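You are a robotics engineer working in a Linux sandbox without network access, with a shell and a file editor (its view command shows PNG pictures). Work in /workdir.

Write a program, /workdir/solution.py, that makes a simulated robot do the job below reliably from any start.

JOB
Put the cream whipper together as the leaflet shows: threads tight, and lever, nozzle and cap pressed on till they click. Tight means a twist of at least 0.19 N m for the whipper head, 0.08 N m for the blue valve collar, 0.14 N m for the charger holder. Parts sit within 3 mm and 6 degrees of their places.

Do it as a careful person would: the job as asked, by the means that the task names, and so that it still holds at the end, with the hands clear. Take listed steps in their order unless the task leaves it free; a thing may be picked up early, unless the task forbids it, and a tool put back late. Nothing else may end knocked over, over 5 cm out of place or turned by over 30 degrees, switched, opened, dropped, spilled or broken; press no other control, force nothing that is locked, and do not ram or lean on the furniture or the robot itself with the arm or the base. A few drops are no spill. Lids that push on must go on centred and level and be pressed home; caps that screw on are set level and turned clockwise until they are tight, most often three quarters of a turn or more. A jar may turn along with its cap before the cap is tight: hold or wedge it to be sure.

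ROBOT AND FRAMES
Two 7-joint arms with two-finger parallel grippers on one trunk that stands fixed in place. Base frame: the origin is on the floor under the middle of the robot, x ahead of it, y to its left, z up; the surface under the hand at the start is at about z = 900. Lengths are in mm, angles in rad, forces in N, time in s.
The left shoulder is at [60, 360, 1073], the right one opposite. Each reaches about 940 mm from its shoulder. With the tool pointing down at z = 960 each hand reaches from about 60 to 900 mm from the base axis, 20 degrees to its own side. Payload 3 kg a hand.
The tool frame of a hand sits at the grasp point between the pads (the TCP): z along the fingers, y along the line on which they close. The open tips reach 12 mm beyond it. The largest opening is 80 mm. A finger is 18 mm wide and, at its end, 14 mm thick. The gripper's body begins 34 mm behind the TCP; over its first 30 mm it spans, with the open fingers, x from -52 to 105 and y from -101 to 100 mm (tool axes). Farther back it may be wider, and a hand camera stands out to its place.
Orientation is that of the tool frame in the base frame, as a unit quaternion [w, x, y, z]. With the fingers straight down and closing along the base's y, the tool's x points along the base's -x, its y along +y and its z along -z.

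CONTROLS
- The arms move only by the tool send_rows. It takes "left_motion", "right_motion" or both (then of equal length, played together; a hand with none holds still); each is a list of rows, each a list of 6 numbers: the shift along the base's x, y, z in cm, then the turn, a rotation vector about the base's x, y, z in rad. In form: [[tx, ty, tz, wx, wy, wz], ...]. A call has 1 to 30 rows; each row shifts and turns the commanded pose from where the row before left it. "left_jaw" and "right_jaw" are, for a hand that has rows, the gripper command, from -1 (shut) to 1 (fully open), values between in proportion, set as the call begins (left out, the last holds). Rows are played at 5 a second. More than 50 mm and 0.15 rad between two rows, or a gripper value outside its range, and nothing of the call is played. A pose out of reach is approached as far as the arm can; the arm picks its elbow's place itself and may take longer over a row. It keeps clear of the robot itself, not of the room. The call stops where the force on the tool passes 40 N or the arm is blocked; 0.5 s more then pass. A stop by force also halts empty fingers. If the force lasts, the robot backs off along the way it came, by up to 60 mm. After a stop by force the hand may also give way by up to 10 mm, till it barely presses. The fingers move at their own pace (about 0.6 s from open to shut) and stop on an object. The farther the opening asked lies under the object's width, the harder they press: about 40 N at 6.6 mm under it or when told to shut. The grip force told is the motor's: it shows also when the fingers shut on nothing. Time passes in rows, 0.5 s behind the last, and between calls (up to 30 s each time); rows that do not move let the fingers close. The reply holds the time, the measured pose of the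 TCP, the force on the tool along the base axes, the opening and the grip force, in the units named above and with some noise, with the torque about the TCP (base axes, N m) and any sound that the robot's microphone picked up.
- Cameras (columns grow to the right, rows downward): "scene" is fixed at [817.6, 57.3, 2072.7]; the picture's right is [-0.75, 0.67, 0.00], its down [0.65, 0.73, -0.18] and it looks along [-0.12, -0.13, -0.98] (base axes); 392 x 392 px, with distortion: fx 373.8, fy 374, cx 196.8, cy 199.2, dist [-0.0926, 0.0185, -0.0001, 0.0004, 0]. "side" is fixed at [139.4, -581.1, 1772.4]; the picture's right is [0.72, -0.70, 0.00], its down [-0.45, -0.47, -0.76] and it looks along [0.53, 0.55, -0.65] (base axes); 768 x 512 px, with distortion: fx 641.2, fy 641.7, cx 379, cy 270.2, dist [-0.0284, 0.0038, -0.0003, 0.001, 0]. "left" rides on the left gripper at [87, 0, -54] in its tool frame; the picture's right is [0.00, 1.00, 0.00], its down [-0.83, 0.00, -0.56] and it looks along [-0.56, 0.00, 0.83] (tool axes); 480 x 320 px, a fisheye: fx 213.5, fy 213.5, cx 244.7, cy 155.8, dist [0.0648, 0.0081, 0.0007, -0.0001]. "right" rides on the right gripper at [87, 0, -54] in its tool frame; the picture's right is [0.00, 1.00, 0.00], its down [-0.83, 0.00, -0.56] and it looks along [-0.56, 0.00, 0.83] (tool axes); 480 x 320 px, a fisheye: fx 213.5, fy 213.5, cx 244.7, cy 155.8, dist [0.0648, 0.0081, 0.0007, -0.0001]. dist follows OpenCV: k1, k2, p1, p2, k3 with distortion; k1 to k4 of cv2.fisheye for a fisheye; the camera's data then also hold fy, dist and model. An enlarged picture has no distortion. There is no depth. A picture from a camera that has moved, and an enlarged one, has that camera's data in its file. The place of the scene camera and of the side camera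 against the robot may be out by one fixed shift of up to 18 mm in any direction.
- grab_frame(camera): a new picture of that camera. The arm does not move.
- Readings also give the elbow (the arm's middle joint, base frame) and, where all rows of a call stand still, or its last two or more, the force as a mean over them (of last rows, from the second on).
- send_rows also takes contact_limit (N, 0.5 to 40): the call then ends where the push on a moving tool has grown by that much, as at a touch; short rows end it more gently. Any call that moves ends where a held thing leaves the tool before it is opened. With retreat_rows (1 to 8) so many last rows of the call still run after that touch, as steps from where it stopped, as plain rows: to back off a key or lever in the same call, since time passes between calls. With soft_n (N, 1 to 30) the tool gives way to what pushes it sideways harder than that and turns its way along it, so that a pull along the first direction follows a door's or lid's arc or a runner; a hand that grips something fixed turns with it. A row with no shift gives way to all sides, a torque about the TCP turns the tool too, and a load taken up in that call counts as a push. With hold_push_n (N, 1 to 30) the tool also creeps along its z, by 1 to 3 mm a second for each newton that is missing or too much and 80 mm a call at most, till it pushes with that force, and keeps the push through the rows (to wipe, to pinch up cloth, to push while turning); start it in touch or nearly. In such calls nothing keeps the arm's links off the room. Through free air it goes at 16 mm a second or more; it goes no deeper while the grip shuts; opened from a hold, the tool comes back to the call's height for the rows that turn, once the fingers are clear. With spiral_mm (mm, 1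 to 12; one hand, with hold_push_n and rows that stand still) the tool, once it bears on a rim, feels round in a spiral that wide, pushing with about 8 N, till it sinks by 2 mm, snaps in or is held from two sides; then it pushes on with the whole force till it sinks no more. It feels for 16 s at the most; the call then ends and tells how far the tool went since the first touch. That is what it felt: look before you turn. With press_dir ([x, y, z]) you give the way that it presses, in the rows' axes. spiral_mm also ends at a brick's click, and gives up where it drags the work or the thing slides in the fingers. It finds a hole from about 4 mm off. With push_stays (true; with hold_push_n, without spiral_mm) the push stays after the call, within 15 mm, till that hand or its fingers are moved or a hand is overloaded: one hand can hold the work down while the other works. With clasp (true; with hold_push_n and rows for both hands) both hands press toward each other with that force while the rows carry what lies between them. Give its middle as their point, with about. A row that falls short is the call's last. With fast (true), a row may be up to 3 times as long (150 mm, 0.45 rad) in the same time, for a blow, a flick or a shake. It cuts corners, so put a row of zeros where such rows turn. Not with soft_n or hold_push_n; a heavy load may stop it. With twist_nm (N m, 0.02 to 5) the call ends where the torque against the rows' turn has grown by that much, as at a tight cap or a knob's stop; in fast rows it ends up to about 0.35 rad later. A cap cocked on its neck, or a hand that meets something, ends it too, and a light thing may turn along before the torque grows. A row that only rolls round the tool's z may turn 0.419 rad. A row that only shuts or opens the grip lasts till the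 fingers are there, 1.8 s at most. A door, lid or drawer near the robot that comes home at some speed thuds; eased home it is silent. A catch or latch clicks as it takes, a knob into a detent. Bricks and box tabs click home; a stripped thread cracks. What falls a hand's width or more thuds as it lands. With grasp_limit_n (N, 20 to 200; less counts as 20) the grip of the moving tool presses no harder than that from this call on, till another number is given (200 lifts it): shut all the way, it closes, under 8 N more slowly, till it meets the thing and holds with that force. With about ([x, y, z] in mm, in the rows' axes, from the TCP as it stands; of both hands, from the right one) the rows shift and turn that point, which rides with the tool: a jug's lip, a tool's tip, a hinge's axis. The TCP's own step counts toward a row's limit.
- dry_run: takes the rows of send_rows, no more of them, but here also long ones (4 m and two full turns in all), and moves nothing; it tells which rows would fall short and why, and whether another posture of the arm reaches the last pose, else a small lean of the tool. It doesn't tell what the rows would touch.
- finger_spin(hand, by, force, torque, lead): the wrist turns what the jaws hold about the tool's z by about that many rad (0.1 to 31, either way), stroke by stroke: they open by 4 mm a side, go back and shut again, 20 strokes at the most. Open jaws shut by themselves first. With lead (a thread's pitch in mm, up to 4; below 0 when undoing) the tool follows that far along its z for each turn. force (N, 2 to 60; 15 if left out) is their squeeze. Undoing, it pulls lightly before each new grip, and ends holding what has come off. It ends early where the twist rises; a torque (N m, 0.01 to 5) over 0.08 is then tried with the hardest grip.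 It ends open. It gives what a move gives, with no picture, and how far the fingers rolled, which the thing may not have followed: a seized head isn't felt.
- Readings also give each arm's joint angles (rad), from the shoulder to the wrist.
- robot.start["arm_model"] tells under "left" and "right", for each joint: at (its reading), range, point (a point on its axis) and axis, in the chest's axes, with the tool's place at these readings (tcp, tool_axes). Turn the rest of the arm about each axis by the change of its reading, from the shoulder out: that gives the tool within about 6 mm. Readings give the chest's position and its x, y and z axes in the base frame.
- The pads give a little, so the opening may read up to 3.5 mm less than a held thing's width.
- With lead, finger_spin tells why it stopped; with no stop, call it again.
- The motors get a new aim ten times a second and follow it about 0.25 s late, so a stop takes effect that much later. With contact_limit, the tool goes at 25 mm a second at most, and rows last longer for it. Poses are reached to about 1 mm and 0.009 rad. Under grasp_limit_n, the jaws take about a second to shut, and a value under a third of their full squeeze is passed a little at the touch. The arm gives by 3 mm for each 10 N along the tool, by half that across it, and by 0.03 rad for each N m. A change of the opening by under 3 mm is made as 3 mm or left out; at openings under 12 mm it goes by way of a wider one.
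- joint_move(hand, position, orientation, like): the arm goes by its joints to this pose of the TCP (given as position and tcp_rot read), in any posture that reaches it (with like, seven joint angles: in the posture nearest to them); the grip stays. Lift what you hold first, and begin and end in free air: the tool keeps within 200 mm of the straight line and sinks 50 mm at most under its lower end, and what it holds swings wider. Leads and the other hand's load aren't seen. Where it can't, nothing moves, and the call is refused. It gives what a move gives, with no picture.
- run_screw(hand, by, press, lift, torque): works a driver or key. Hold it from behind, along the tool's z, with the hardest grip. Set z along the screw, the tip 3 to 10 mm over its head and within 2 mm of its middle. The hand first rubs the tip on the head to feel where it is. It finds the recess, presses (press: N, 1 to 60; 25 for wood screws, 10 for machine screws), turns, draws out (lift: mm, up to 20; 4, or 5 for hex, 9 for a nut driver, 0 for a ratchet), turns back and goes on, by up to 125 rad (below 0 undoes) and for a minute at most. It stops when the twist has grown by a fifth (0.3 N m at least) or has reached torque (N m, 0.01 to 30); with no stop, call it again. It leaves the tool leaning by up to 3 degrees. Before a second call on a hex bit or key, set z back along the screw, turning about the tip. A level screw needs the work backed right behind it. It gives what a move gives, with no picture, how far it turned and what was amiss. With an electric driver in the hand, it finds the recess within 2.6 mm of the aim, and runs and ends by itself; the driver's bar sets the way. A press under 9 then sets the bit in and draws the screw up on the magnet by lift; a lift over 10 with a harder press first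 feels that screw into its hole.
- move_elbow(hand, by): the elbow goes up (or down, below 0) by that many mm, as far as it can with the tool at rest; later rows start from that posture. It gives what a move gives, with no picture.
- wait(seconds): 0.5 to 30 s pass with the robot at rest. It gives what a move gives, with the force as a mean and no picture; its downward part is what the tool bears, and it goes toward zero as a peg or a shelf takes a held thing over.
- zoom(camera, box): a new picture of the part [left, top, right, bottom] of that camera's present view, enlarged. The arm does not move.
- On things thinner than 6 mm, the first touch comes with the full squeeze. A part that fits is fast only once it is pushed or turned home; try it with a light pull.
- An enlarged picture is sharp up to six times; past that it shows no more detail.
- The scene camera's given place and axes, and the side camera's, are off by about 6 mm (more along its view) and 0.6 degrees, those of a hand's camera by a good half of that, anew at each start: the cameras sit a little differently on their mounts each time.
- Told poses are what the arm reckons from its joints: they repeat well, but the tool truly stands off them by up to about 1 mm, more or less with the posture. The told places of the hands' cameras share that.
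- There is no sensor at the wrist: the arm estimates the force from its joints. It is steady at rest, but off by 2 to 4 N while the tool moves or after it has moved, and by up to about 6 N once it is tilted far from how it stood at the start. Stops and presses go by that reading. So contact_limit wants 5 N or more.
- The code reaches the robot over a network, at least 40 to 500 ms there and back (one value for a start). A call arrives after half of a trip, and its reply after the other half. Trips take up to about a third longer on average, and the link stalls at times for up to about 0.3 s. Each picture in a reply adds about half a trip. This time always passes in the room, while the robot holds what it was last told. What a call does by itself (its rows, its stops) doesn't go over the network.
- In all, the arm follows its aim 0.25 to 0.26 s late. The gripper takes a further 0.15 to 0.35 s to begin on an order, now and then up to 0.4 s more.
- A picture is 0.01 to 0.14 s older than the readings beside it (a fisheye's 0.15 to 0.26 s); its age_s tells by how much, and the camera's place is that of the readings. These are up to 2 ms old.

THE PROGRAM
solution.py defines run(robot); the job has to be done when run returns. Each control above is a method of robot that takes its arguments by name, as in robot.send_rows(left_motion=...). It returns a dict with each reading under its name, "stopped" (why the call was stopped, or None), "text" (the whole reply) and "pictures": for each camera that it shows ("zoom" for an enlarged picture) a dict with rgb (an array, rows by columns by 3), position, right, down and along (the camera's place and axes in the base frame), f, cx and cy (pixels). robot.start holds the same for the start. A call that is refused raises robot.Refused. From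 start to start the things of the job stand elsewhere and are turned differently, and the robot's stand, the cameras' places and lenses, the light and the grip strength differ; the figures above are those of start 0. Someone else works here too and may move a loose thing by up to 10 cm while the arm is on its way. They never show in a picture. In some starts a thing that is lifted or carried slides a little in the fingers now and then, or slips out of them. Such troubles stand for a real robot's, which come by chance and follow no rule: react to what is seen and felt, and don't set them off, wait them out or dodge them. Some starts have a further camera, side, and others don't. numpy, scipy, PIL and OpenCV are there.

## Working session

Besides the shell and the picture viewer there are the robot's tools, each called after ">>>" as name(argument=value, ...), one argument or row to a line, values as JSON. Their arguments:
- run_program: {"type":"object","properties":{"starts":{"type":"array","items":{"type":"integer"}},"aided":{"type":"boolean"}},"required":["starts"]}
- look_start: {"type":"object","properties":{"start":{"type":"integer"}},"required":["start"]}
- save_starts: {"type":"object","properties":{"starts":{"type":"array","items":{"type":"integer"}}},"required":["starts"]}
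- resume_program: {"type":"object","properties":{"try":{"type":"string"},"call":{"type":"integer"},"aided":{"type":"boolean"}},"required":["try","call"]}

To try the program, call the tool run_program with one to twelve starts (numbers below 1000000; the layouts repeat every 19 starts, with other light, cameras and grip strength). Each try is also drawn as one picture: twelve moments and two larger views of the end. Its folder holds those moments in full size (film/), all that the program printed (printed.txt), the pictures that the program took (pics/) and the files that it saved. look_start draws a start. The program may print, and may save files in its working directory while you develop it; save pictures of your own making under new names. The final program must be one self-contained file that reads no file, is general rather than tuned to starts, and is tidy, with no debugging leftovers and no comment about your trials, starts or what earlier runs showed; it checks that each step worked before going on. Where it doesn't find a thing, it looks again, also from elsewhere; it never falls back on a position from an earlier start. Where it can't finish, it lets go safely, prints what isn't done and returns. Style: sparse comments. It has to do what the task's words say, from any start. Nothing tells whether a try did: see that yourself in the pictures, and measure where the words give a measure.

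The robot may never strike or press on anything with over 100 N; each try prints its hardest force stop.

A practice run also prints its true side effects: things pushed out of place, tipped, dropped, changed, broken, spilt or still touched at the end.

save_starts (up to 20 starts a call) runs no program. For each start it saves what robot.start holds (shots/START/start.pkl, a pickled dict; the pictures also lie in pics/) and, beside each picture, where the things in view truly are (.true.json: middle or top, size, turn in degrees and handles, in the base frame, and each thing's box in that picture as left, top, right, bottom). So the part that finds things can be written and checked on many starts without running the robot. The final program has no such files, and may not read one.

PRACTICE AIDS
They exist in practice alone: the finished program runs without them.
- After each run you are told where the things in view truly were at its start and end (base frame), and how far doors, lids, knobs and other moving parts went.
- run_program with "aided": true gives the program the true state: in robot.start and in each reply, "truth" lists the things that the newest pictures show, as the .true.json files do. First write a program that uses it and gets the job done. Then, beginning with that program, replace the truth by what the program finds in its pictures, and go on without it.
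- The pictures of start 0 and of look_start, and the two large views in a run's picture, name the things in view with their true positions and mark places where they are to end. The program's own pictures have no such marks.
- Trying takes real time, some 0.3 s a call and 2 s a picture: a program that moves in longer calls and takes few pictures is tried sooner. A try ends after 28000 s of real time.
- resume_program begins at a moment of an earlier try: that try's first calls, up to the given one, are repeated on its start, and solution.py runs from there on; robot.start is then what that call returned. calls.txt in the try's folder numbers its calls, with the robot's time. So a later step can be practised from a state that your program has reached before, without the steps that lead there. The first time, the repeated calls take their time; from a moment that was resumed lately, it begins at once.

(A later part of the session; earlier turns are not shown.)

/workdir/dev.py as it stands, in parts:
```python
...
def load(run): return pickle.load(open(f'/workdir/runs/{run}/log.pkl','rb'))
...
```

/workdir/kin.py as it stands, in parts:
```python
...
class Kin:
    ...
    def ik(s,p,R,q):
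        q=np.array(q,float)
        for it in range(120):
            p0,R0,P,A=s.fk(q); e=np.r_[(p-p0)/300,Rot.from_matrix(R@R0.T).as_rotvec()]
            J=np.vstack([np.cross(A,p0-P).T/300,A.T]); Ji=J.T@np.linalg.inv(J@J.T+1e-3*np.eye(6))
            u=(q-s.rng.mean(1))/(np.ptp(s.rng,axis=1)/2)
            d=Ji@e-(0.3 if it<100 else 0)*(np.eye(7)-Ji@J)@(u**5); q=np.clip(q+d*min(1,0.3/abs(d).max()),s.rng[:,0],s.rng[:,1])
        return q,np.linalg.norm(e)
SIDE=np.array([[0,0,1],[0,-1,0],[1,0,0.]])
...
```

```bash
cd /workdir && cat exp2.py | head -70 && cat exp3.py | head -50; ls runs/012_start*/ | head -30; ls runs | tail -12
```

```text
LOG=open('log.txt','w')
def say(*a): print(*a,file=LOG,flush=True)
class C:
    def __init__(s,robot):
        s.r=robot; s.last=robot.start; s.cmd={h:s.pose(h) for h in('left','right')}
    def pose(s,h): return np.array(s.last[h+'_position']), q2R(s.last[h+'_tcp_rot'])
    def send(s,h,rs,**k):
        rs=np.array(rs,float)
        if 'w' in k: k[h+'_jaw']=min(1,k.pop('w')/40-1)
        s.last=s.r.send_rows(**{h+'_motion':(rs*[.1,.1,.1,1,1,1]).tolist()},**k)
        p,R=s.cmd[h]
        for r in rs: p=p+r[:3]; R=Rot.from_rotvec(r[3:]).as_matrix()@R
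        s.cmd[h]=(p,R)
        if s.last['stopped'] or 'hold_push_n' in k: s.cmd[h]=s.pose(h)
        if 'out of reach' in s.last['text'] or 'stops so far' in s.last['text']: s.show(h,'BAD'); raise Abort()
        if s.last['stopped'] and 'left the tool' in s.last['stopped']: say('DROP',s.last['clock'],s.pose(h)[0]); raise Drop()
    def go(s,h,p,R,step=45,pre=0,**k):
        p0,R0=s.cmd[h]; d=np.array(p)-p0; w=Rot.from_matrix(R@R0.T).as_rotvec()
        n=int(max(1,np.ceil(np.linalg.norm(d)/step),np.ceil(np.linalg.norm(w)/0.14)))
        s.send(h,[[0]*6]*pre+[list(d/n)+list(w/n)]*n,**k)
    def T(s,n): return [t for t in s.last['truth'] if t['name'].endswith(n)][0]
    def P(s,n): t=s.T(n); return np.array([*t['centre'][:2],t['foot_top_z'][0]])
    def show(s,h,tag,*names):
        r=s.last; R=s.pose(h)[1]
        extra=[l[:200] for l in r['text'].split('\n') if not any(l.startswith(k) for k in ('clock','left_','right_','chest','left joints','right joints'))]
        extra=[e.split(';')[0].replace('the force on the tool changed by as much as was asked','force') if e.startswith('stopped in') else e for e in extra]
        say(tag,r['clock'],r[h+'_position'],'yaw %.0f'%np.degrees(np.arctan2(-R[0,1],R[1,1])),'F',r[h+'_force'],'Tz',r[h+'_ft_torque'][2],'o',r[h+'_opening'],r[h+'_finger_force'],*['| %s %d,%d,%d y%d t%d'%(n,*s.P(n),s.T(n)['yaw'],s.T(n)['tilt']) for n in names],*extra)
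class Drop(Exception): pass
class Abort(Exception): pass
def D(yaw): return Rz(yaw)@DOWN
def pick(c,h,n,dz,w,shut=0,off=0,top=1150):
    for i in range(3):
        try:
            g=c.P(n)+[off,0,0]; z=964+dz
            c.go(h,[min(g[0],640),g[1],max(z+60,min(1250,c.cmd[h][0][2]))],DOWN,w=w+16); c.go(h,[g[0],g[1],z+40],DOWN)
            g=c.P(n)+[off,0,0]; c.go(h,[g[0],g[1],z+35],DOWN); c.go(h,[g[0],g[1],z],DOWN,step=10)
            c.send(h,[[0]*6],w=shut); c.show(h,'picked',n)
            c.go(h,[g[0],g[1],z+20],DOWN,step=10); c.go(h,[min(g[0],640),g[1],1060+dz],DOWN); c.go(h,[min(g[0],640),g[1],top+dz],DOWN)
            if c.P(n)[2]<1000: raise Abort()
            return
        except Drop:
            c.last=c.r.wait(seconds=1); c.show(h,'dropped',n)
            if c.T(n)['tilt']>10: raise
def over(c,h,n,xy,foot,yaw,off=0):
    c.go(h,[*xy,c.cmd[h][0][2]],D(yaw))
    d=c.pose(h)[0]-c.P(n); c.go(h,[*xy,foot+d[2]],D(yaw)); c.show(h,'over',n)
    c.r.zoom(camera=h,box=[175,140,315,280])
def hold(c,h,xy):
    k=Kin(c.r.start,h); q,e=k.ik(np.array([xy[0]-90,xy[1],1060]),SIDE,[0.3,0.5,0.2,1.9,-2,1.0,0.5]); x,y,z,w=Rot.from_matrix(SIDE).as_quat()
    c.last=c.r.joint_move(hand=h,position=[xy[0]-150,xy[1],1150],orientation=[w,x,y,z],like=list(q)); c.cmd[h]=(np.array([xy[0]-150,xy[1],1150.]),SIDE)
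    c.go(h,[xy[0]-70,xy[1],1019],SIDE,w=80); c.go(h,[xy[0]-2,xy[1],1019],SIDE,step=15); c.send(h,[[0]*6],w=0); c.show(h,'held','bottle')
def spot(c,x,y):
    th=c.T('head')['yaw']+90
    return (c.P('head')+Rz(th)@[x,y,0])[:2],th
def touch(c,h,n,mm,f=6): c.send(h,[[0,0,-2,0,0,0]]*(mm//2),contact_limit=f); c.show(h,'touch',n)
def screw(c,h,n,xy,w,a0,a1,lead,tw):
    z=c.pose(h)[0][2]-0.5
    for i in range(16):
        a=np.radians(a1-a0); m=int(np.ceil(abs(a)/0.3))
        c.send(h,[[0]*6]+[[0,0,0,0,0,a/m]]*m,twist_nm=tw,w=0); c.show(h,'turn',n,'bottle')
        if c.last['stopped']: break
        if c.last[h+'_opening']<5: raise Abort()
        c.send(h,[[0]*6]+[[0,0,0,0,0,-a/m]]*m,w=w+8)
def leave(c,h,n,w,z=1240):
    c.send(h,[[0]*6],w=w); c.show(h,'open',n); c.go(h,[*c.cmd[h][0][:2],z],c.cmd[h][1]); c.show(h,'left',n)

def part1(c):
    h='left'; B=c.P('bottle')[:2]
    pick(c,h,'gasket',15,43,shut=27); hold(c,'right',B); B=np.array([B[0]-75,0])
    c.go('right',c.cmd['right'][0]+[0,0,3],SIDE); c.go('right',[B[0]-2,c.cmd['right'][0][1],1022],SIDE,step=20); c.go('right',[B[0]-2,B[1],1022],SIDE,step=20); c.go('right',[B[0]-2,B[1],1018.5],SIDE); c.show('right','slid','bottle')
PICS=[]
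def shot(c,h,P,mm,tag,n):
    p,R=c.pose(h); d=R.T@(np.array(P,float)-p)-CAM; half=max(39,213.5*mm/np.linalg.norm(d))
    q=np.array([d[1],d@[-0.8276,0,-0.5613],d@ALONG]); r=np.hypot(q[0],q[1]); th=np.arctan2(r,q[2]); uv=q[:2]/max(r,1e-6)*213.5*th*(1+0.0648*th**2)+[244.7,155.8]
    box=[float(v) for v in (max(0,uv[0]-half),max(0,uv[1]-half),min(480,uv[0]+half),min(320,uv[1]+half))]
    z=c.r.zoom(camera=h,box=box)
    PICS.append(dict(tag=tag,n=n,hand=h,pic=z['pictures']['zoom'],p=c.last[h+'_position'],q=c.last[h+'_tcp_rot'],o=c.last[h+'_opening'],box=box,truth=c.last['truth']))
def pick3(c,h,n,dz,w,shut=0,off=0,top=1150,yaw=0):
    for i in range(3):
        try:
            g=c.P(n)+[off,0,0]; z=964+dz
            c.go(h,[min(g[0],620),g[1],max(z+60,min(1250,c.cmd[h][0][2]))],D(yaw),w=w+18); c.go(h,[g[0],g[1],z+50],D(yaw))
            c.last=c.r.wait(seconds=0.5); g2=c.P(n)+[off,0,0]
            if np.linalg.norm(g2-g)>3: c.last=c.r.wait(seconds=1); g2=c.P(n)+[off,0,0]; say('MOVED',n,g,g2)
            g=g2; c.go(h,[g[0],g[1],z+40],D(yaw)); shot(c,h,[g[0]-off/2,g[1],964+dz*.7],max(w*.8,dz*.8,off*2.5),'pre',n); c.go(h,[g[0],g[1],z],D(yaw),step=10)
            c.send(h,[[0]*6],w=shut); c.show(h,'picked',n)
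            c.go(h,[g[0],g[1],z+24],D(yaw),step=12); shot(c,h,[g[0]-off/2,g[1],988+dz*.6],max(w*.8,dz*.8,off*2.5),'lifted',n)
            c.go(h,[min(g[0],620),g[1],1060+dz],D(yaw)); c.go(h,[min(g[0],620),g[1],top+dz],D(yaw)); c.show(h,'up',n)
            if c.P(n)[2]<1000: raise Abort()
            return
        except Drop:
            c.last=c.r.wait(seconds=2); c.show(h,'dropped',n)
            if c.T(n)['tilt']>10: raise
def turnto(c,h,y0,y1):
    if abs(y1-y0)>170: c.go(h,c.cmd[h][0],D((y0+y1)/2))
def over3(c,h,n,xy,foot,yaw,dz):
    c.go(h,[*xy,c.cmd[h][0][2]],D(yaw)); c.go(h,[*xy,foot+dz],D(yaw)); c.show(h,'over',n)
    shot(c,h,[*xy,foot-5],48,'hover',n)
def seat(c,h,n,zfoot,dz,f):
    c.go(h,[*c.cmd[h][0][:2],zfoot+dz],c.cmd[h][1],step=5,contact_limit=7); c.show(h,'near',n)
    c.send(h,[[0]*6]*3,hold_push_n=f,spiral_mm=3); c.show(h,'spiral',n,'bottle')
def after(c,h,n,w,z,B,yaws):
    c.send(h,[[0]*6],w=w); c.show(h,'open',n); c.go(h,[*c.cmd[h][0][:2],z],c.cmd[h][1],step=20)
    for y in yaws:
        c.go(h,[*B,z],D(y),w=70); shot(c,h,[*B,z-55],55,'after',n)
    c.show(h,'after',n,'head','bottle')
def screw3(c,h,n,w,a0,a1,light,tw,kill):
    y=c.yaw0
    for i in range(16):
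        a=np.radians(a1-y); m=int(np.ceil(abs(a)/0.4))
        c.send(h,[[0]*6]+[[0,0,0,0,0,a/m]]*m,twist_nm=light,w=w-3); c.show(h,'turn',n,'bottle')
        if c.last['stopped']: break
        a=np.radians(a0-a1); m=int(np.ceil(abs(a)/0.4)); y=a0
        c.send(h,[[0]*6]+[[0,0,0,0,0,a/m]]*m,w=w+7)
    c.send(h,[[0]*6],w=w+7); c.go(h,c.cmd[h][0],D((a0+a1)/2+40)); c.show(h,'opened',n)
    c.send(h,[[0,0,0,0,0,-0.03]]*2); c.show(h,'air',n); t0=c.last[h+'_ft_torque'][2]
    c.send(h,[[0]*6],w=0); c.show(h,'shut',n)
    if kill:
        for i in range(28):
            c.send(h,[[0,0,0,0,0,-0.02 if i<10 else -0.06]]); c.show(h,'step',n,'bottle')
runs/012_start0/:
calls.txt
film
film.png
log.pkl
log.txt
pics
printed.txt
solution.py

runs/012_start11/:
calls.txt
film
film.png
log.pkl
log.txt
pics
printed.txt
solution.py

runs/012_start15/:
calls.txt
film
film.png
log.pkl
log.txt
pics
printed.txt
solution.py

011_start3
011_start6
011_start7
011_start9
012_start0
012_start11
012_start15
012_start2
012_start20
012_start22
012_start6
012_start7
```

View /workdir/start0/pics/000_side.png

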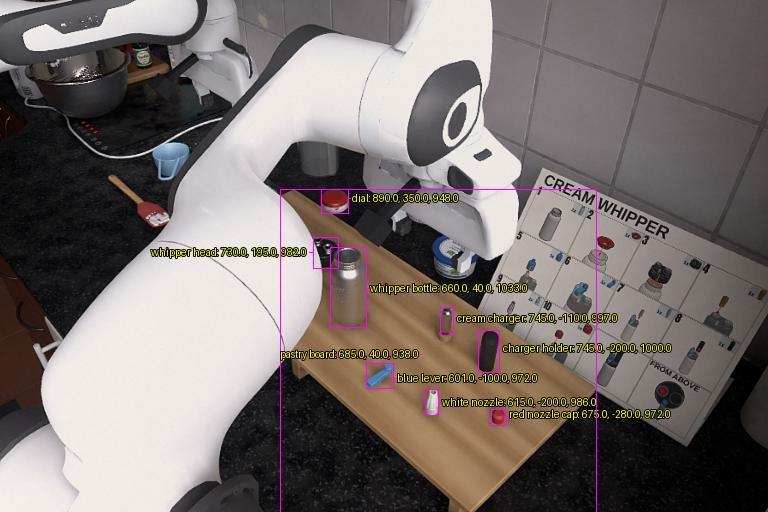

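```bash
cd /workdir && cat lg.sh; grep -v "^turn" runs/012_start0/log.txt | cut -c1-210 | head -130
```

```text
#!/bin/bash
sed -e 's/stopped in row \([0-9]*\) ([a-z]* hand): /S\1:/' -e 's/the torque grew by the amount asked/TORQUE/' -e 's/it sank and bears again, or is held from two sides/SANK/' -e 's/the [a-z]* tool went since the first touch:/went/' -e 's/, /,/g' -e 's/\.0\b//g' "$@"
variant 0
picked 7.8 [600.2, 190.2, 979.3] yaw -0 F [-1.9, 0.3, 1.8] Tz 0.05 o 27.6 3.0 | gasket 600,190,964 y-90 t0
up 11.1 [599.9, 190.3, 1140.6] yaw -0 F [-2.2, -0.9, 1.5] Tz -0.01 o 27.6 2.8 | gasket 600,190,1125 y-90 t0
held 19.8 [657.8, 39.8, 1018.9] yaw -180 F [-4.3, -0.1, 1.0] Tz 0.01 o 59.5 39.9 | bottle 660,40,964 y-90 t0
slid 22.9 [582.3, 55.5, 1018.7] yaw -180 F [-3.4, 1.6, -1.5] Tz -0.07 o 59.5 40.1 | bottle 584,55,964 y-90 t0
over 25.2 [584.0, 54.5, 1134.6] yaw -0 F [-1.8, -0.1, 2.0] Tz 0.16 o 27.6 3.0 | gasket 584,55,1119 y-90 t0
touch 28.7 [584.3, 54.4, 1114.3] yaw -0 F [-1.8, -0.7, 2.8] Tz 0.04 o 27.6 2.2 | gasket 584,54,1097 y-90 t5 stopped in row 13 (left hand): force
open 29.9 [584.3, 54.4, 1114.2] yaw -0 F [-1.4, 0.4, 1.6] Tz 0.0 o 55.7 0.1 | gasket 585,55,1094 y-91 t0
after 32.4 [584.5, 54.2, 1154.7] yaw -0 F [-0.4, 1.4, 0.5] Tz -0.02 o 69.6 0.0 | gasket 585,55,1094 y-91 t0 | head 730,195,964 y-90 t0 | bottle 585,55,964 y-90 t0
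picked 40.8 [730.6, 195.0, 984.8] yaw -0 F [-1.1, 0.2, -0.5] Tz 0.03 o 57.6 40.1 | head 730,195,964 y-90 t0
up 44.4 [619.9, 194.7, 1146.3] yaw -0 F [-1.7, 0.0, -1.2] Tz 0.02 o 57.6 40.1 | head 619,195,1125 y-90 t0
over 46.6 [584.5, 54.7, 1141.0] yaw -0 F [-0.4, -0.9, -0.7] Tz 0.07 o 57.6 40.4 | head 584,55,1120 y-90 t0
touch 50.7 [585.0, 54.9, 1116.0] yaw -0 F [-2.5, -1.3, 2.1] Tz -0.02 o 57.6 39.5 | head 585,55,1095 y-90 t0 stopped in row 16 (left hand): force
TW head turns 0.13 F 13.2 twist -0.01 -0.01 z 1095.0 yaw -135.0 -90.0 
TW head turns 0.38 F 12.6 twist 0.03 0.03 z 1094.0 yaw 135.0 -90.0 
TW head turns 0.63 F 12.4 twist 0.01 0.01 z 1093.0 yaw 45.0 -90.0 
TW head turns 0.88 F 12.4 twist 0.00 0.00 z 1092.0 yaw -45.0 -90.0 
TW head turns 1.13 F 12.8 twist 0.06 0.06 z 1092.0 yaw -135.0 -90.0 
TW head turns 1.38 F 13.0 twist -0.01 -0.01 z 1091.0 yaw 135.0 -90.0 
TW head turns 1.63 F 11.9 twist -0.01 -0.01 z 1090.0 yaw 45.0 -90.0 
TW head turns 1.88 F 12.4 twist -0.05 -0.05 z 1089.0 yaw -45.0 -90.0 
TW head turns 2.13 F 11.8 twist 0.03 0.03 z 1089.0 yaw -135.0 -90.0 
TW head turns 2.38 F 11.8 twist -0.02 -0.02 z 1088.0 yaw 135.0 -90.0 
TW head turns 2.63 F 11.4 twist -0.18 -0.18 z 1087.0 yaw 89.0 -91.0 
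TW head turns 2.70 F 11.7 twist -0.25 -0.14 z 1087.0 yaw 89.0 -92.0 
TW head turns 2.78 F 20.9 twist -0.29 -0.23 z 1087.0 yaw 88.0 -93.0 
open 112.7 [584.5, 54.7, 1116.0] yaw 16 F [-2.1, -0.2, 0.9] Tz 0.02 o 69.6 0.1 | head 585,55,1087 y88 t0
after 119.0 [584.0, 54.6, 1169.6] yaw -50 F [-2.1, 1.5, 1.3] Tz 0.14 o 69.6 0.0 | head 585,55,1087 y88 t0 | head 585,55,1087 y88 t0 | bottle 585,55,964 y-93 t0
picked 127.3 [599.9, 309.5, 990.9] yaw 0 F [-0.6, 0.2, 2.1] Tz 0.1 o 10.8 39.8 | valve 600,310,964 y-90 t1
up 130.6 [599.6, 309.4, 1176.6] yaw 0 F [-1.0, -0.5, -0.9] Tz 0.09 o 10.8 39.6 | valve 600,310,1150 y-90 t1
over 133.4 [584.4, 39.6, 1166.8] yaw 0 F [-1.6, -0.2, 2.4] Tz 0.09 o 10.8 40.0 | valve 585,40,1140 y-90 t1
touch 137.8 [584.4, 39.1, 1139.2] yaw 0 F [-2.4, 0.2, 2.5] Tz 0.11 o 10.8 40.2 | valve 585,39,1112 y-90 t0 stopped in row 18 (left hand): force
open 139.1 [584.4, 39.2, 1139.0] yaw 0 F [-2.7, 0.1, 1.7] Tz 0.11 o 23.8 0.2 | valve 584,39,1112 y-90 t0
after 141.4 [584.5, 54.9, 1175.2] yaw 0 F [-1.7, -0.2, 1.2] Tz 0.09 o 69.6 0.1 | valve 585,39,1112 y-90 t0 | head 585,55,1087 y88 t0 | bottle 585,55,964 y-93 t0
picked 150.3 [730.0, 320.8, 990.2] yaw 0 F [-1.0, 0.1, 0.5] Tz 0.02 o 23.8 39.4 | collar 730,321,964 y-90 t0
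up 153.9 [620.3, 320.7, 1181.1] yaw 0 F [-2.9, -0.3, -0.4] Tz 0.11 o 23.8 40.2 | collar 620,321,1155 y-90 t0
over 156.8 [584.8, 39.8, 1178.7] yaw 0 F [-2.4, -0.5, 1.6] Tz 0.07 o 23.8 40.2 | collar 585,40,1152 y-90 t0
touch 161.8 [584.3, 39.6, 1143.9] yaw 0 F [-1.0, 1.3, 1.2] Tz 0.02 o 23.8 40.0 | collar 584,40,1118 y-90 t0 stopped in row 20 (left hand): force
TW collar turns 0.47 F 13.4 twist -0.01 -0.01 z 1117.0 yaw 100.0 -93.0 
TW collar turns 1.08 F 8.0 twist -0.07 -0.07 z 1116.0 yaw -120.0 -93.0 
TW collar turns 1.69 F 6.6 twist 0.00 0.00 z 1115.0 yaw 24.0 -93.0 
TW collar turns 2.31 F 12.1 twist 0.00 0.00 z 1114.0 yaw 165.0 -93.0 
TW collar turns 2.92 F 12.1 twist 0.04 0.04 z 1114.0 yaw -55.0 -93.0 
TW collar turns 3.53 F 10.5 twist -0.06 -0.06 z 1113.0 yaw -90.0 -93.0 
TW collar turns 3.61 F 10.8 twist 0.00 0.01 z 1113.0 yaw -90.0 -93.0 
TW collar turns 3.69 F 21.0 twist -0.04 -0.01 z 1113.0 yaw -90.0 -93.0 
open 214.5 [584.4, 39.6, 1143.9] yaw 21 F [-0.8, -0.1, 1.4] Tz 0.0 o 35.8 0.1 | collar 584,40,1113 y-90 t0
after 216.9 [584.0, 55.2, 1184.7] yaw -0 F [-2.2, -0.1, 0.1] Tz 0.09 o 69.6 0.1 | collar 584,39,1113 y-90 t0 | head 585,55,1087 y87 t0 | bottle 585,55,964 y-93 t0
swapped 227.7 [479.9, -330.0, 1219.9] yaw 0 F [-0.5, -0.7, 0.8] Tz 0.17 o 79.9 0.1 | bottle 585,55,964 y-93 t0
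held 235.8 [583.2, 55.1, 1018.9] yaw 180 F [-4.8, 0.4, 0.2] Tz -0.07 o 59.5 40.3 | bottle 585,55,964 y-93 t0
theta 177.0
picked 244.1 [613.5, -100.3, 978.0] yaw 0 F [0.7, -1.3, -0.7] Tz 0.03 o 12.0 40.1 | lever 601,-100,964 y-90 t0
up 247.6 [613.2, -99.9, 1174.2] yaw 0 F [-2.3, 0.3, 0.5] Tz -0.07 o 12.0 39.8 | lever 601,-100,1160 y-91 t0
over 254.6 [608.9, 54.1, 1154.3] yaw 177 F [-1.7, 1.0, -1.8] Tz 0.06 o 12.0 40.3 | lever 621,53,1140 y86 t0
touch 257.6 [609.5, 53.5, 1136.6] yaw 177 F [-0.6, 0.0, -1.9] Tz 0.08 o 12.0 39.1 | lever 622,53,1123 y86 t0 stopped in row 11 (right hand): force
spiral 275.5 [608.6, 51.4, 1128.1] yaw 177 F [5.1, 4.5, 7.3] Tz 0.05 o 12.0 39.8 | lever 621,51,1114 y86 t1 | bottle 584,54,964 y-93 t1 the right tool went since the first touch: [-0.9, -2.0, 0.3]
BAD 278.9 [609.7, 53.8, 1125.6] yaw 178 F [2.1, 1.0, -0.6] Tz 0.11 o 12.2 39.4 heard: snap stops so far: 1, the hardest at 42 N stopped in row 14 (right hand): the force on the tool passed its limit at 42 N (th
,'lever',20,1190,B,(th,90))
                                                                                                 ~~~~^^^^^^^^^^^^^^^^^^^^^^^^
  File "solution.py", line 247, in seat
    c.send(h,[[0,0,-1.5,0,0,0]]*16,contact_limit=f); c.show(h,'press',n,'bottle')
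    ~~~~~~^^^^^^^^^^^^^^^^^^^^^^^^^^^^^^^^^^^^^^^^^
  File "solution.py", line 77, in send
    if 'out of reach' in s.last['text'] or 'stops so far' in s.last['text']: s.show(h,'BAD'); raise Abort()
                                                                                              ^^^^^^^^^^^^^
<run_path>.Abort
```

View /workdir/runs/012_start0/film.png

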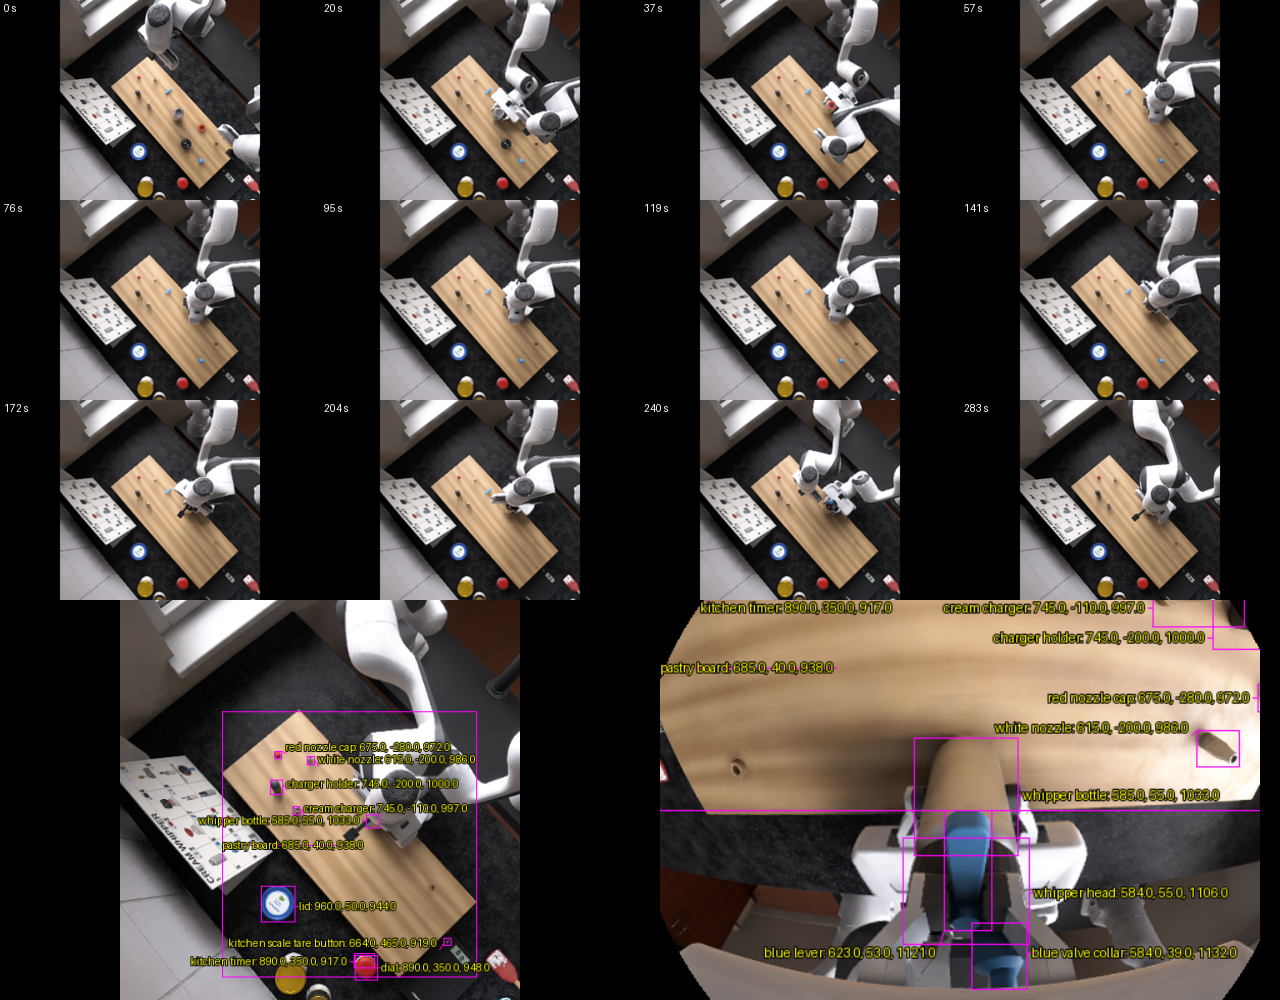

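```bash
cd /workdir && export PYTHONPATH=.:$PYTHONPATH && cat > tmp/b.py <<'E'
from kin import *
st=pickle.load(open('shots/0/start.pkl','rb')); np.set_printoptions(precision=2)
for h in('right','left'):
    k=Kin(st,h)
    for b in((660,40),(660,-160),(710,-160),(580,40),(580,-100),(630,-40)):
        q,e=k.ik(np.array([b[0]-90,b[1],1060]),SIDE,[0.3,0.5,0.2,1.9,-2,1.0,0.5]); print(h,b,q,round(e,3))
L=pickle.load(open('runs/012_start0/log.pkl','rb'))
print(L[1]['q'],L[1]['p'],[ (e['tag'],e['pic']['rgb'].shape,np.round(e['box'])) for e in L if e['tag']=='side'])
L=pickle.load(open('runs/010_start0/log.pkl','rb')); e=L[0]; print(e['pic']['rgb'].shape,e['pic']['f'],e['pic']['cx'],e['pic']['cy'],e['p'])
E
python tmp/b.py; grep -h -B2 -A1 DROP runs/01[12]_*/log.txt | cut -c1-150 | head -50; grep -h -i "spiral\|press" runs/012_*/log.txt | ./lg.sh | cut -c1-170 | head -30
```

```text
right (660, 40) [ 0.91  0.21 -0.06  2.2  -2.14  1.11 -0.59] 0.0
right (660, -160) [ 0.24 -0.11  0.27  2.59 -2.52  0.99 -0.34] 0.0
right (710, -160) [ 0.41  0.01  0.04  2.45 -2.58  0.97 -0.34] 0.0
right (580, 40) [ 0.78  0.09  0.23  2.38 -2.04  1.24 -0.6 ] 0.0
right (580, -100) [ 0.23 -0.23  0.55  2.69 -2.23  1.05 -0.41] 0.0
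right (630, -40) [ 0.59  0.01  0.21  2.46 -2.23  1.12 -0.51] 0.0
left (660, 40) [ 0.66  0.07  0.09  2.39 -2.27  1.09 -0.51] 0.0
left (660, -160) [ 1.2   0.46 -0.25  1.85 -1.92  1.07 -0.72] 0.0
left (710, -160) [ 1.26  0.57 -0.42  1.72 -1.89  0.94 -0.71] 0.0
left (580, 40) [ 0.5  -0.08  0.39  2.57 -2.14  1.16 -0.51] 0.0
left (580, -100) [ 0.96  0.22  0.12  2.21 -1.97  1.27 -0.66] 0.0
left (630, -40) [ 0.85  0.16  0.06  2.27 -2.11  1.17 -0.6 ] 0.0
[0.0, 0.0, 1.0, 0.0] [599.6, 190.4, 1002.9] [('side', (480, 480, 3), array([ 99.,   0., 391., 290.]))]
(480, 480, 3) 250.2 239.2 326.7 [625.5, 234.7, 1210.1]
variant 4
DROP 9.3 [599.9 139.8 979.4]
dropped 12.1 [599.9, 139.8, 979.4] yaw -0 F [-1.4, -1.3, 0.8] Tz 0.1 o 26.0 4.1 | gasket 600,140,964 y-90 t0
--
after 262.2 [586.2, 5.7, 1189.8] yaw 90 F [0.4, -1.0, -0.8] Tz -0.05 o 70.0 0.1 | lever 624,3,1113 y86 t0 | head 586,6,1087 y86 t0 | bottle 586,6,964 
picked 271.2 [744.6, -160.4, 1015.5] yaw -0 F [0.6, 0.2, 1.3] Tz 0.19 o 17.3 41.9 | charger 745,-160,964 y-90 t1
DROP 272.8 [ 745.  -160.4 1042. ]
dropped 275.3 [745.0, -160.4, 1042.1] yaw -0 F [0.8, 0.2, 0.0] Tz 0.19 o 0.0 31.0 | charger 745,-161,964 y-90 t0
--
picked 413.1 [614.3, -249.6, 990.8] yaw 0 F [1.4, 0.2, 1.6] Tz 0.21 o 17.3 41.8 | nozzle 615,-250,964 y-90 t0
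up 416.2 [614.3, -250.0, 1221.9] yaw 0 F [1.1, -1.0, -1.1] Tz 0.17 o 17.3 41.9 | nozzle 615,-250,1195 y-90 t0
DROP 418.5 [ 592.   -78.1 1221.4]
n.py", line 172, in over3
--
    ~~~~~~^^^^^^^^^^^^^^^^^^^^^^^^^^^^^^^^^^^^^^^^^^^
  File "solution.py", line 78, in send
    if s.last['stopped'] and 'left the tool' in s.last['stopped']: say('DROP',s.last['clock'],s.pose(h)[0]); raise Drop()
                                                                                                             ^^^^^^^^^^^^
--
after 119.8 [584.8, -44.5, 1170.5] yaw -50 F [1.5, 1.7, -0.4] Tz 0.04 o 69.8 0.1 | head 585,-44,1087 y85 t0 | head 585,-44,1087 y85 t0 | bottle 585,-4
picked 129.1 [600.0, 210.3, 990.7] yaw 0 F [1.9, 1.6, -0.5] Tz 0.09 o 10.9 24.2 | valve 600,210,964 y-90 t0
DROP 131.8 [ 600.5  210.1 1086.7]
dropped 134.4 [600.5, 210.1, 1086.6] yaw 0 F [1.0, 2.4, -1.6] Tz 0.14 o 0.0 19.5 | valve 600,210,964 y-108 t0
picked 141.4 [599.8, 210.4, 990.8] yaw 0 F [1.0, 2.3, -0.3] Tz 0.03 o 10.9 23.9 | valve 600,210,964 y-106 t0
DROP 144.1 [ 599.9  210.1 1093.2]
dropped 146.7 [600.0, 210.1, 1093.1] yaw 0 F [1.1, 1.9, -2.0] Tz -0.1 o 0.0 18.8 | valve 603,213,965 y-86 t32
--
    ~~~~~~^^^^^^^^^^^^^^^^^^^^^^^^^^^^^^^^^^^^^^^^^^^
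  File "solution.py", line 78, in send
    if s.last['stopped'] and 'left the tool' in s.last['stopped']: say('DROP',s.last['clock'],s.pose(h)[0]); raise Drop()
                                                                                                             ^^^^^^^^^^^^
--
picked 145.6 [600.4, 210.8, 990.4] yaw -0 F [0.4, -0.9, 0.6] Tz 0.02 o 11.0 25.2 | valve 600,210,964 y-90 t0
up 149.1 [600.4, 210.8, 1176.4] yaw -0 F [-0.3, -0.1, 0.5] Tz -0.08 o 11.0 25.1 | valve 600,210,1150 y-90 t0
DROP 151.3 [ 583.7  -41.4 1176.4]
n.py", line 172, in over3
--
    ~~~~~~^^^^^^^^^^^^^^^^^^^^^^^^^^^^^^^^^^^^^^^^^^^
  File "solution.py", line 78, in send
    if s.last['stopped'] and 'left the tool' in s.last['stopped']: say('DROP',s.last['clock'],s.pose(h)[0]); raise Drop()
                                                                                                             ^^^^^^^^^^^^
spiral 275.5 [608.6,51.4,1128.1] yaw 177 F [5.1,4.5,7.3] Tz 0.05 o 12 39.8 | lever 621,51,1114 y86 t1 | bottle 584,54,964 y-93 t1 went [-0.9,-2,0.3]
    c.send(h,[[0,0,-1.5,0,0,0]]*16,contact_limit=f); c.show(h,'press',n,'bottle')
spiral 305.8 [611.7,-49.5,1127.4] yaw 171 F [-0.6,-2.2,1.1] Tz -0.1 o 12.2 25.3 | lever 624,-51,1114 y81 t0 | bottle 586,-45,964 y-99 t0 went [3.1,-1.5,-10.6] S3:SANK
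press 308.9 [611.8,-49.2,1125.2] yaw 171 F [-0.4,-1.9,-1.4] Tz -0.04 o 12.5 25.2 | lever 624,-51,1113 y81 t0 | bottle 586,-45,964 y-99 t0 heard: snap S12:force
spiral 490.5 [584,-60.3,1169.6] yaw 79 F [-0.2,-1.3,0.5] Tz -0.07 o 17.5 25.4 | nozzle 584,-59,1142 y-9 t4 | bottle 586,-45,964 y-99 t0 went [0.4,-0.3,-6.3] heard: snap S
press 521.8 [583.8,-59.7,1185] yaw 81 F [-1.5,0.4,-0.7] Tz -0.12 o 18.5 25.2 | cap 583,-60,1177 y-9 t1 | bottle 586,-45,964 y-99 t0 heard: snap S16:force
spiral 278.5 [610.6,-46.3,1127.5] yaw 177 F [1.3,1.1,1.8] Tz 0.1 o 12.1 39.5 | lever 623,-47,1114 y87 t0 | bottle 586,-45,964 y-93 t0 went [0.8,0.3,-8.3] S3:SANK
press 281.8 [611.2,-46.3,1125.9] yaw 177 F [1,-0.5,1.2] Tz 0.03 o 12.1 39.6 | lever 624,-47,1113 y87 t0 | bottle 586,-45,964 y-93 t0 heard: snap S13:force
spiral 461.7 [585.7,-60.4,1168.7] yaw 87 F [-0.4,0.4,1.5] Tz 0.04 o 17.6 40.1 | nozzle 586,-61,1143 y-3 t1 | bottle 587,-45,964 y-93 t0 went [0.1,0,-4] heard: snap S3:SAN
press 492.5 [586.7,-59.7,1190.5] yaw 87 F [0.2,0.1,0.8] Tz 0.09 o 17.9 40.2 | cap 587,-60,1177 y-3 t1 | bottle 587,-45,964 y-93 t0 heard: snap S15:force
press 255.2 [610.2,3.5,1126.7] yaw 176 F [3.2,0.3,1.6] Tz 0.2 o 12.2 41.6 | lever 623,3,1113 y86 t0 | bottle 585,5,964 y-94 t0 heard: snap S14:force
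spiral 302.3 [586.9,17.4,1164.3] yaw 86 F [0.9,-1.8,2.4] Tz 0.06 o 17.3 41.9 | charger 587,17,1111 y-3 t8 | bottle 585,6,964 y-94 t0 went [0.1,-4.9,-11.4] S3:SANK
spiral 334.1 [586.7,20.7,1176.6] yaw 90 F [0.7,0,0.2] Tz 0.28 o 25.8 42.1 | holder 587,21,1118 y0 t0 | bottle 585,6,964 y-94 t0 went [-0.2,-0.2,-59.2] S3:SANK
spiral 279.9 [612,-44.4,1127.2] yaw 180 F [-0.6,-0.3,2.1] Tz -0.05 o 11.9 43.2 | lever 624,-44,1114 y91 t0 | bottle 586,-44,964 y-95 t0 went [2.6,-0.9,-10.6] S3:SANK
press 283.2 [611.8,-44.2,1126] yaw 180 F [-0.4,-0.5,1.2] Tz -0.21 o 12.2 42.9 | lever 624,-44,1113 y91 t0 | bottle 586,-44,964 y-95 t0 heard: snap S13:force
spiral 331.8 [583.9,-29.8,1165.2] yaw 89 F [4.7,0.8,7.8] Tz -0.04 o 17.1 43.2 | charger 584,-29,1112 y-1 t1 | bottle 585,-44,964 y-95 t1 went [-2,-1.3,0.2]
spiral 466.8 [586.1,-59.9,1168.9] yaw 87 F [-0.2,1.1,1.1] Tz -0.13 o 17.4 43.3 | nozzle 586,-60,1143 y-2 t1 | bottle 587,-44,964 y-96 t0 went [0.1,-0.1,-4] heard: snap S3
press 499.1 [586.6,-59.7,1189.9] yaw 88 F [-1.3,-0.6,3.2] Tz 0.02 o 18 43.2 | cap 587,-59,1177 y-2 t1 | bottle 587,-45,964 y-97 t0 heard: snap S15:force
spiral 281.1 [609.5,-44.8,1127.2] yaw 176 F [1.1,0,0.8] Tz 0.05 o 12.2 29.8 | lever 622,-45,1114 y87 t1 | bottle 584,-43,964 y-94 t0 went [2.3,-0.2,-10.5] S3:SANK
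press 284.3 [610.6,-44.8,1125.8] yaw 176 F [2.5,1,-0.2] Tz -0.04 o 12.3 30.3 | lever 623,-45,1113 y87 t0 | bottle 585,-43,964 y-94 t0 heard: snap S13:force
spiral 361.3 [586.3,-25.5,1175.6] yaw 90 F [1.5,-6,6.9] Tz -0.04 o 25.9 29.8 | holder 586,-26,1118 y0 t1 | bottle 585,-42,964 y-95 t1 went [-0.5,1.7,-0.2]
spiral 473.4 [584.2,-58.9,1169.2] yaw 85 F [0.4,-1.9,6.1] Tz -0.04 o 17.4 29.9 | nozzle 584,-57,1143 y-5 t2 | bottle 585,-43,964 y-96 t0 went [0,-1.6,-4]
press 476.8 [584.4,-59.3,1167.6] yaw 84 F [0.9,-2.5,1.7] Tz -0.05 o 17.4 30.2 | nozzle 584,-58,1141 y-6 t1 | bottle 586,-43,964 y-96 t0 heard: snap S14:force
press 507.6 [584.9,-57.7,1183.6] yaw 84 F [-0.9,0.4,26.6] Tz -0.07 o 18.6 30.1 | cap 585,-58,1176 y-6 t0 | bottle 586,-43,964 y-96 t0 heard: snap
```

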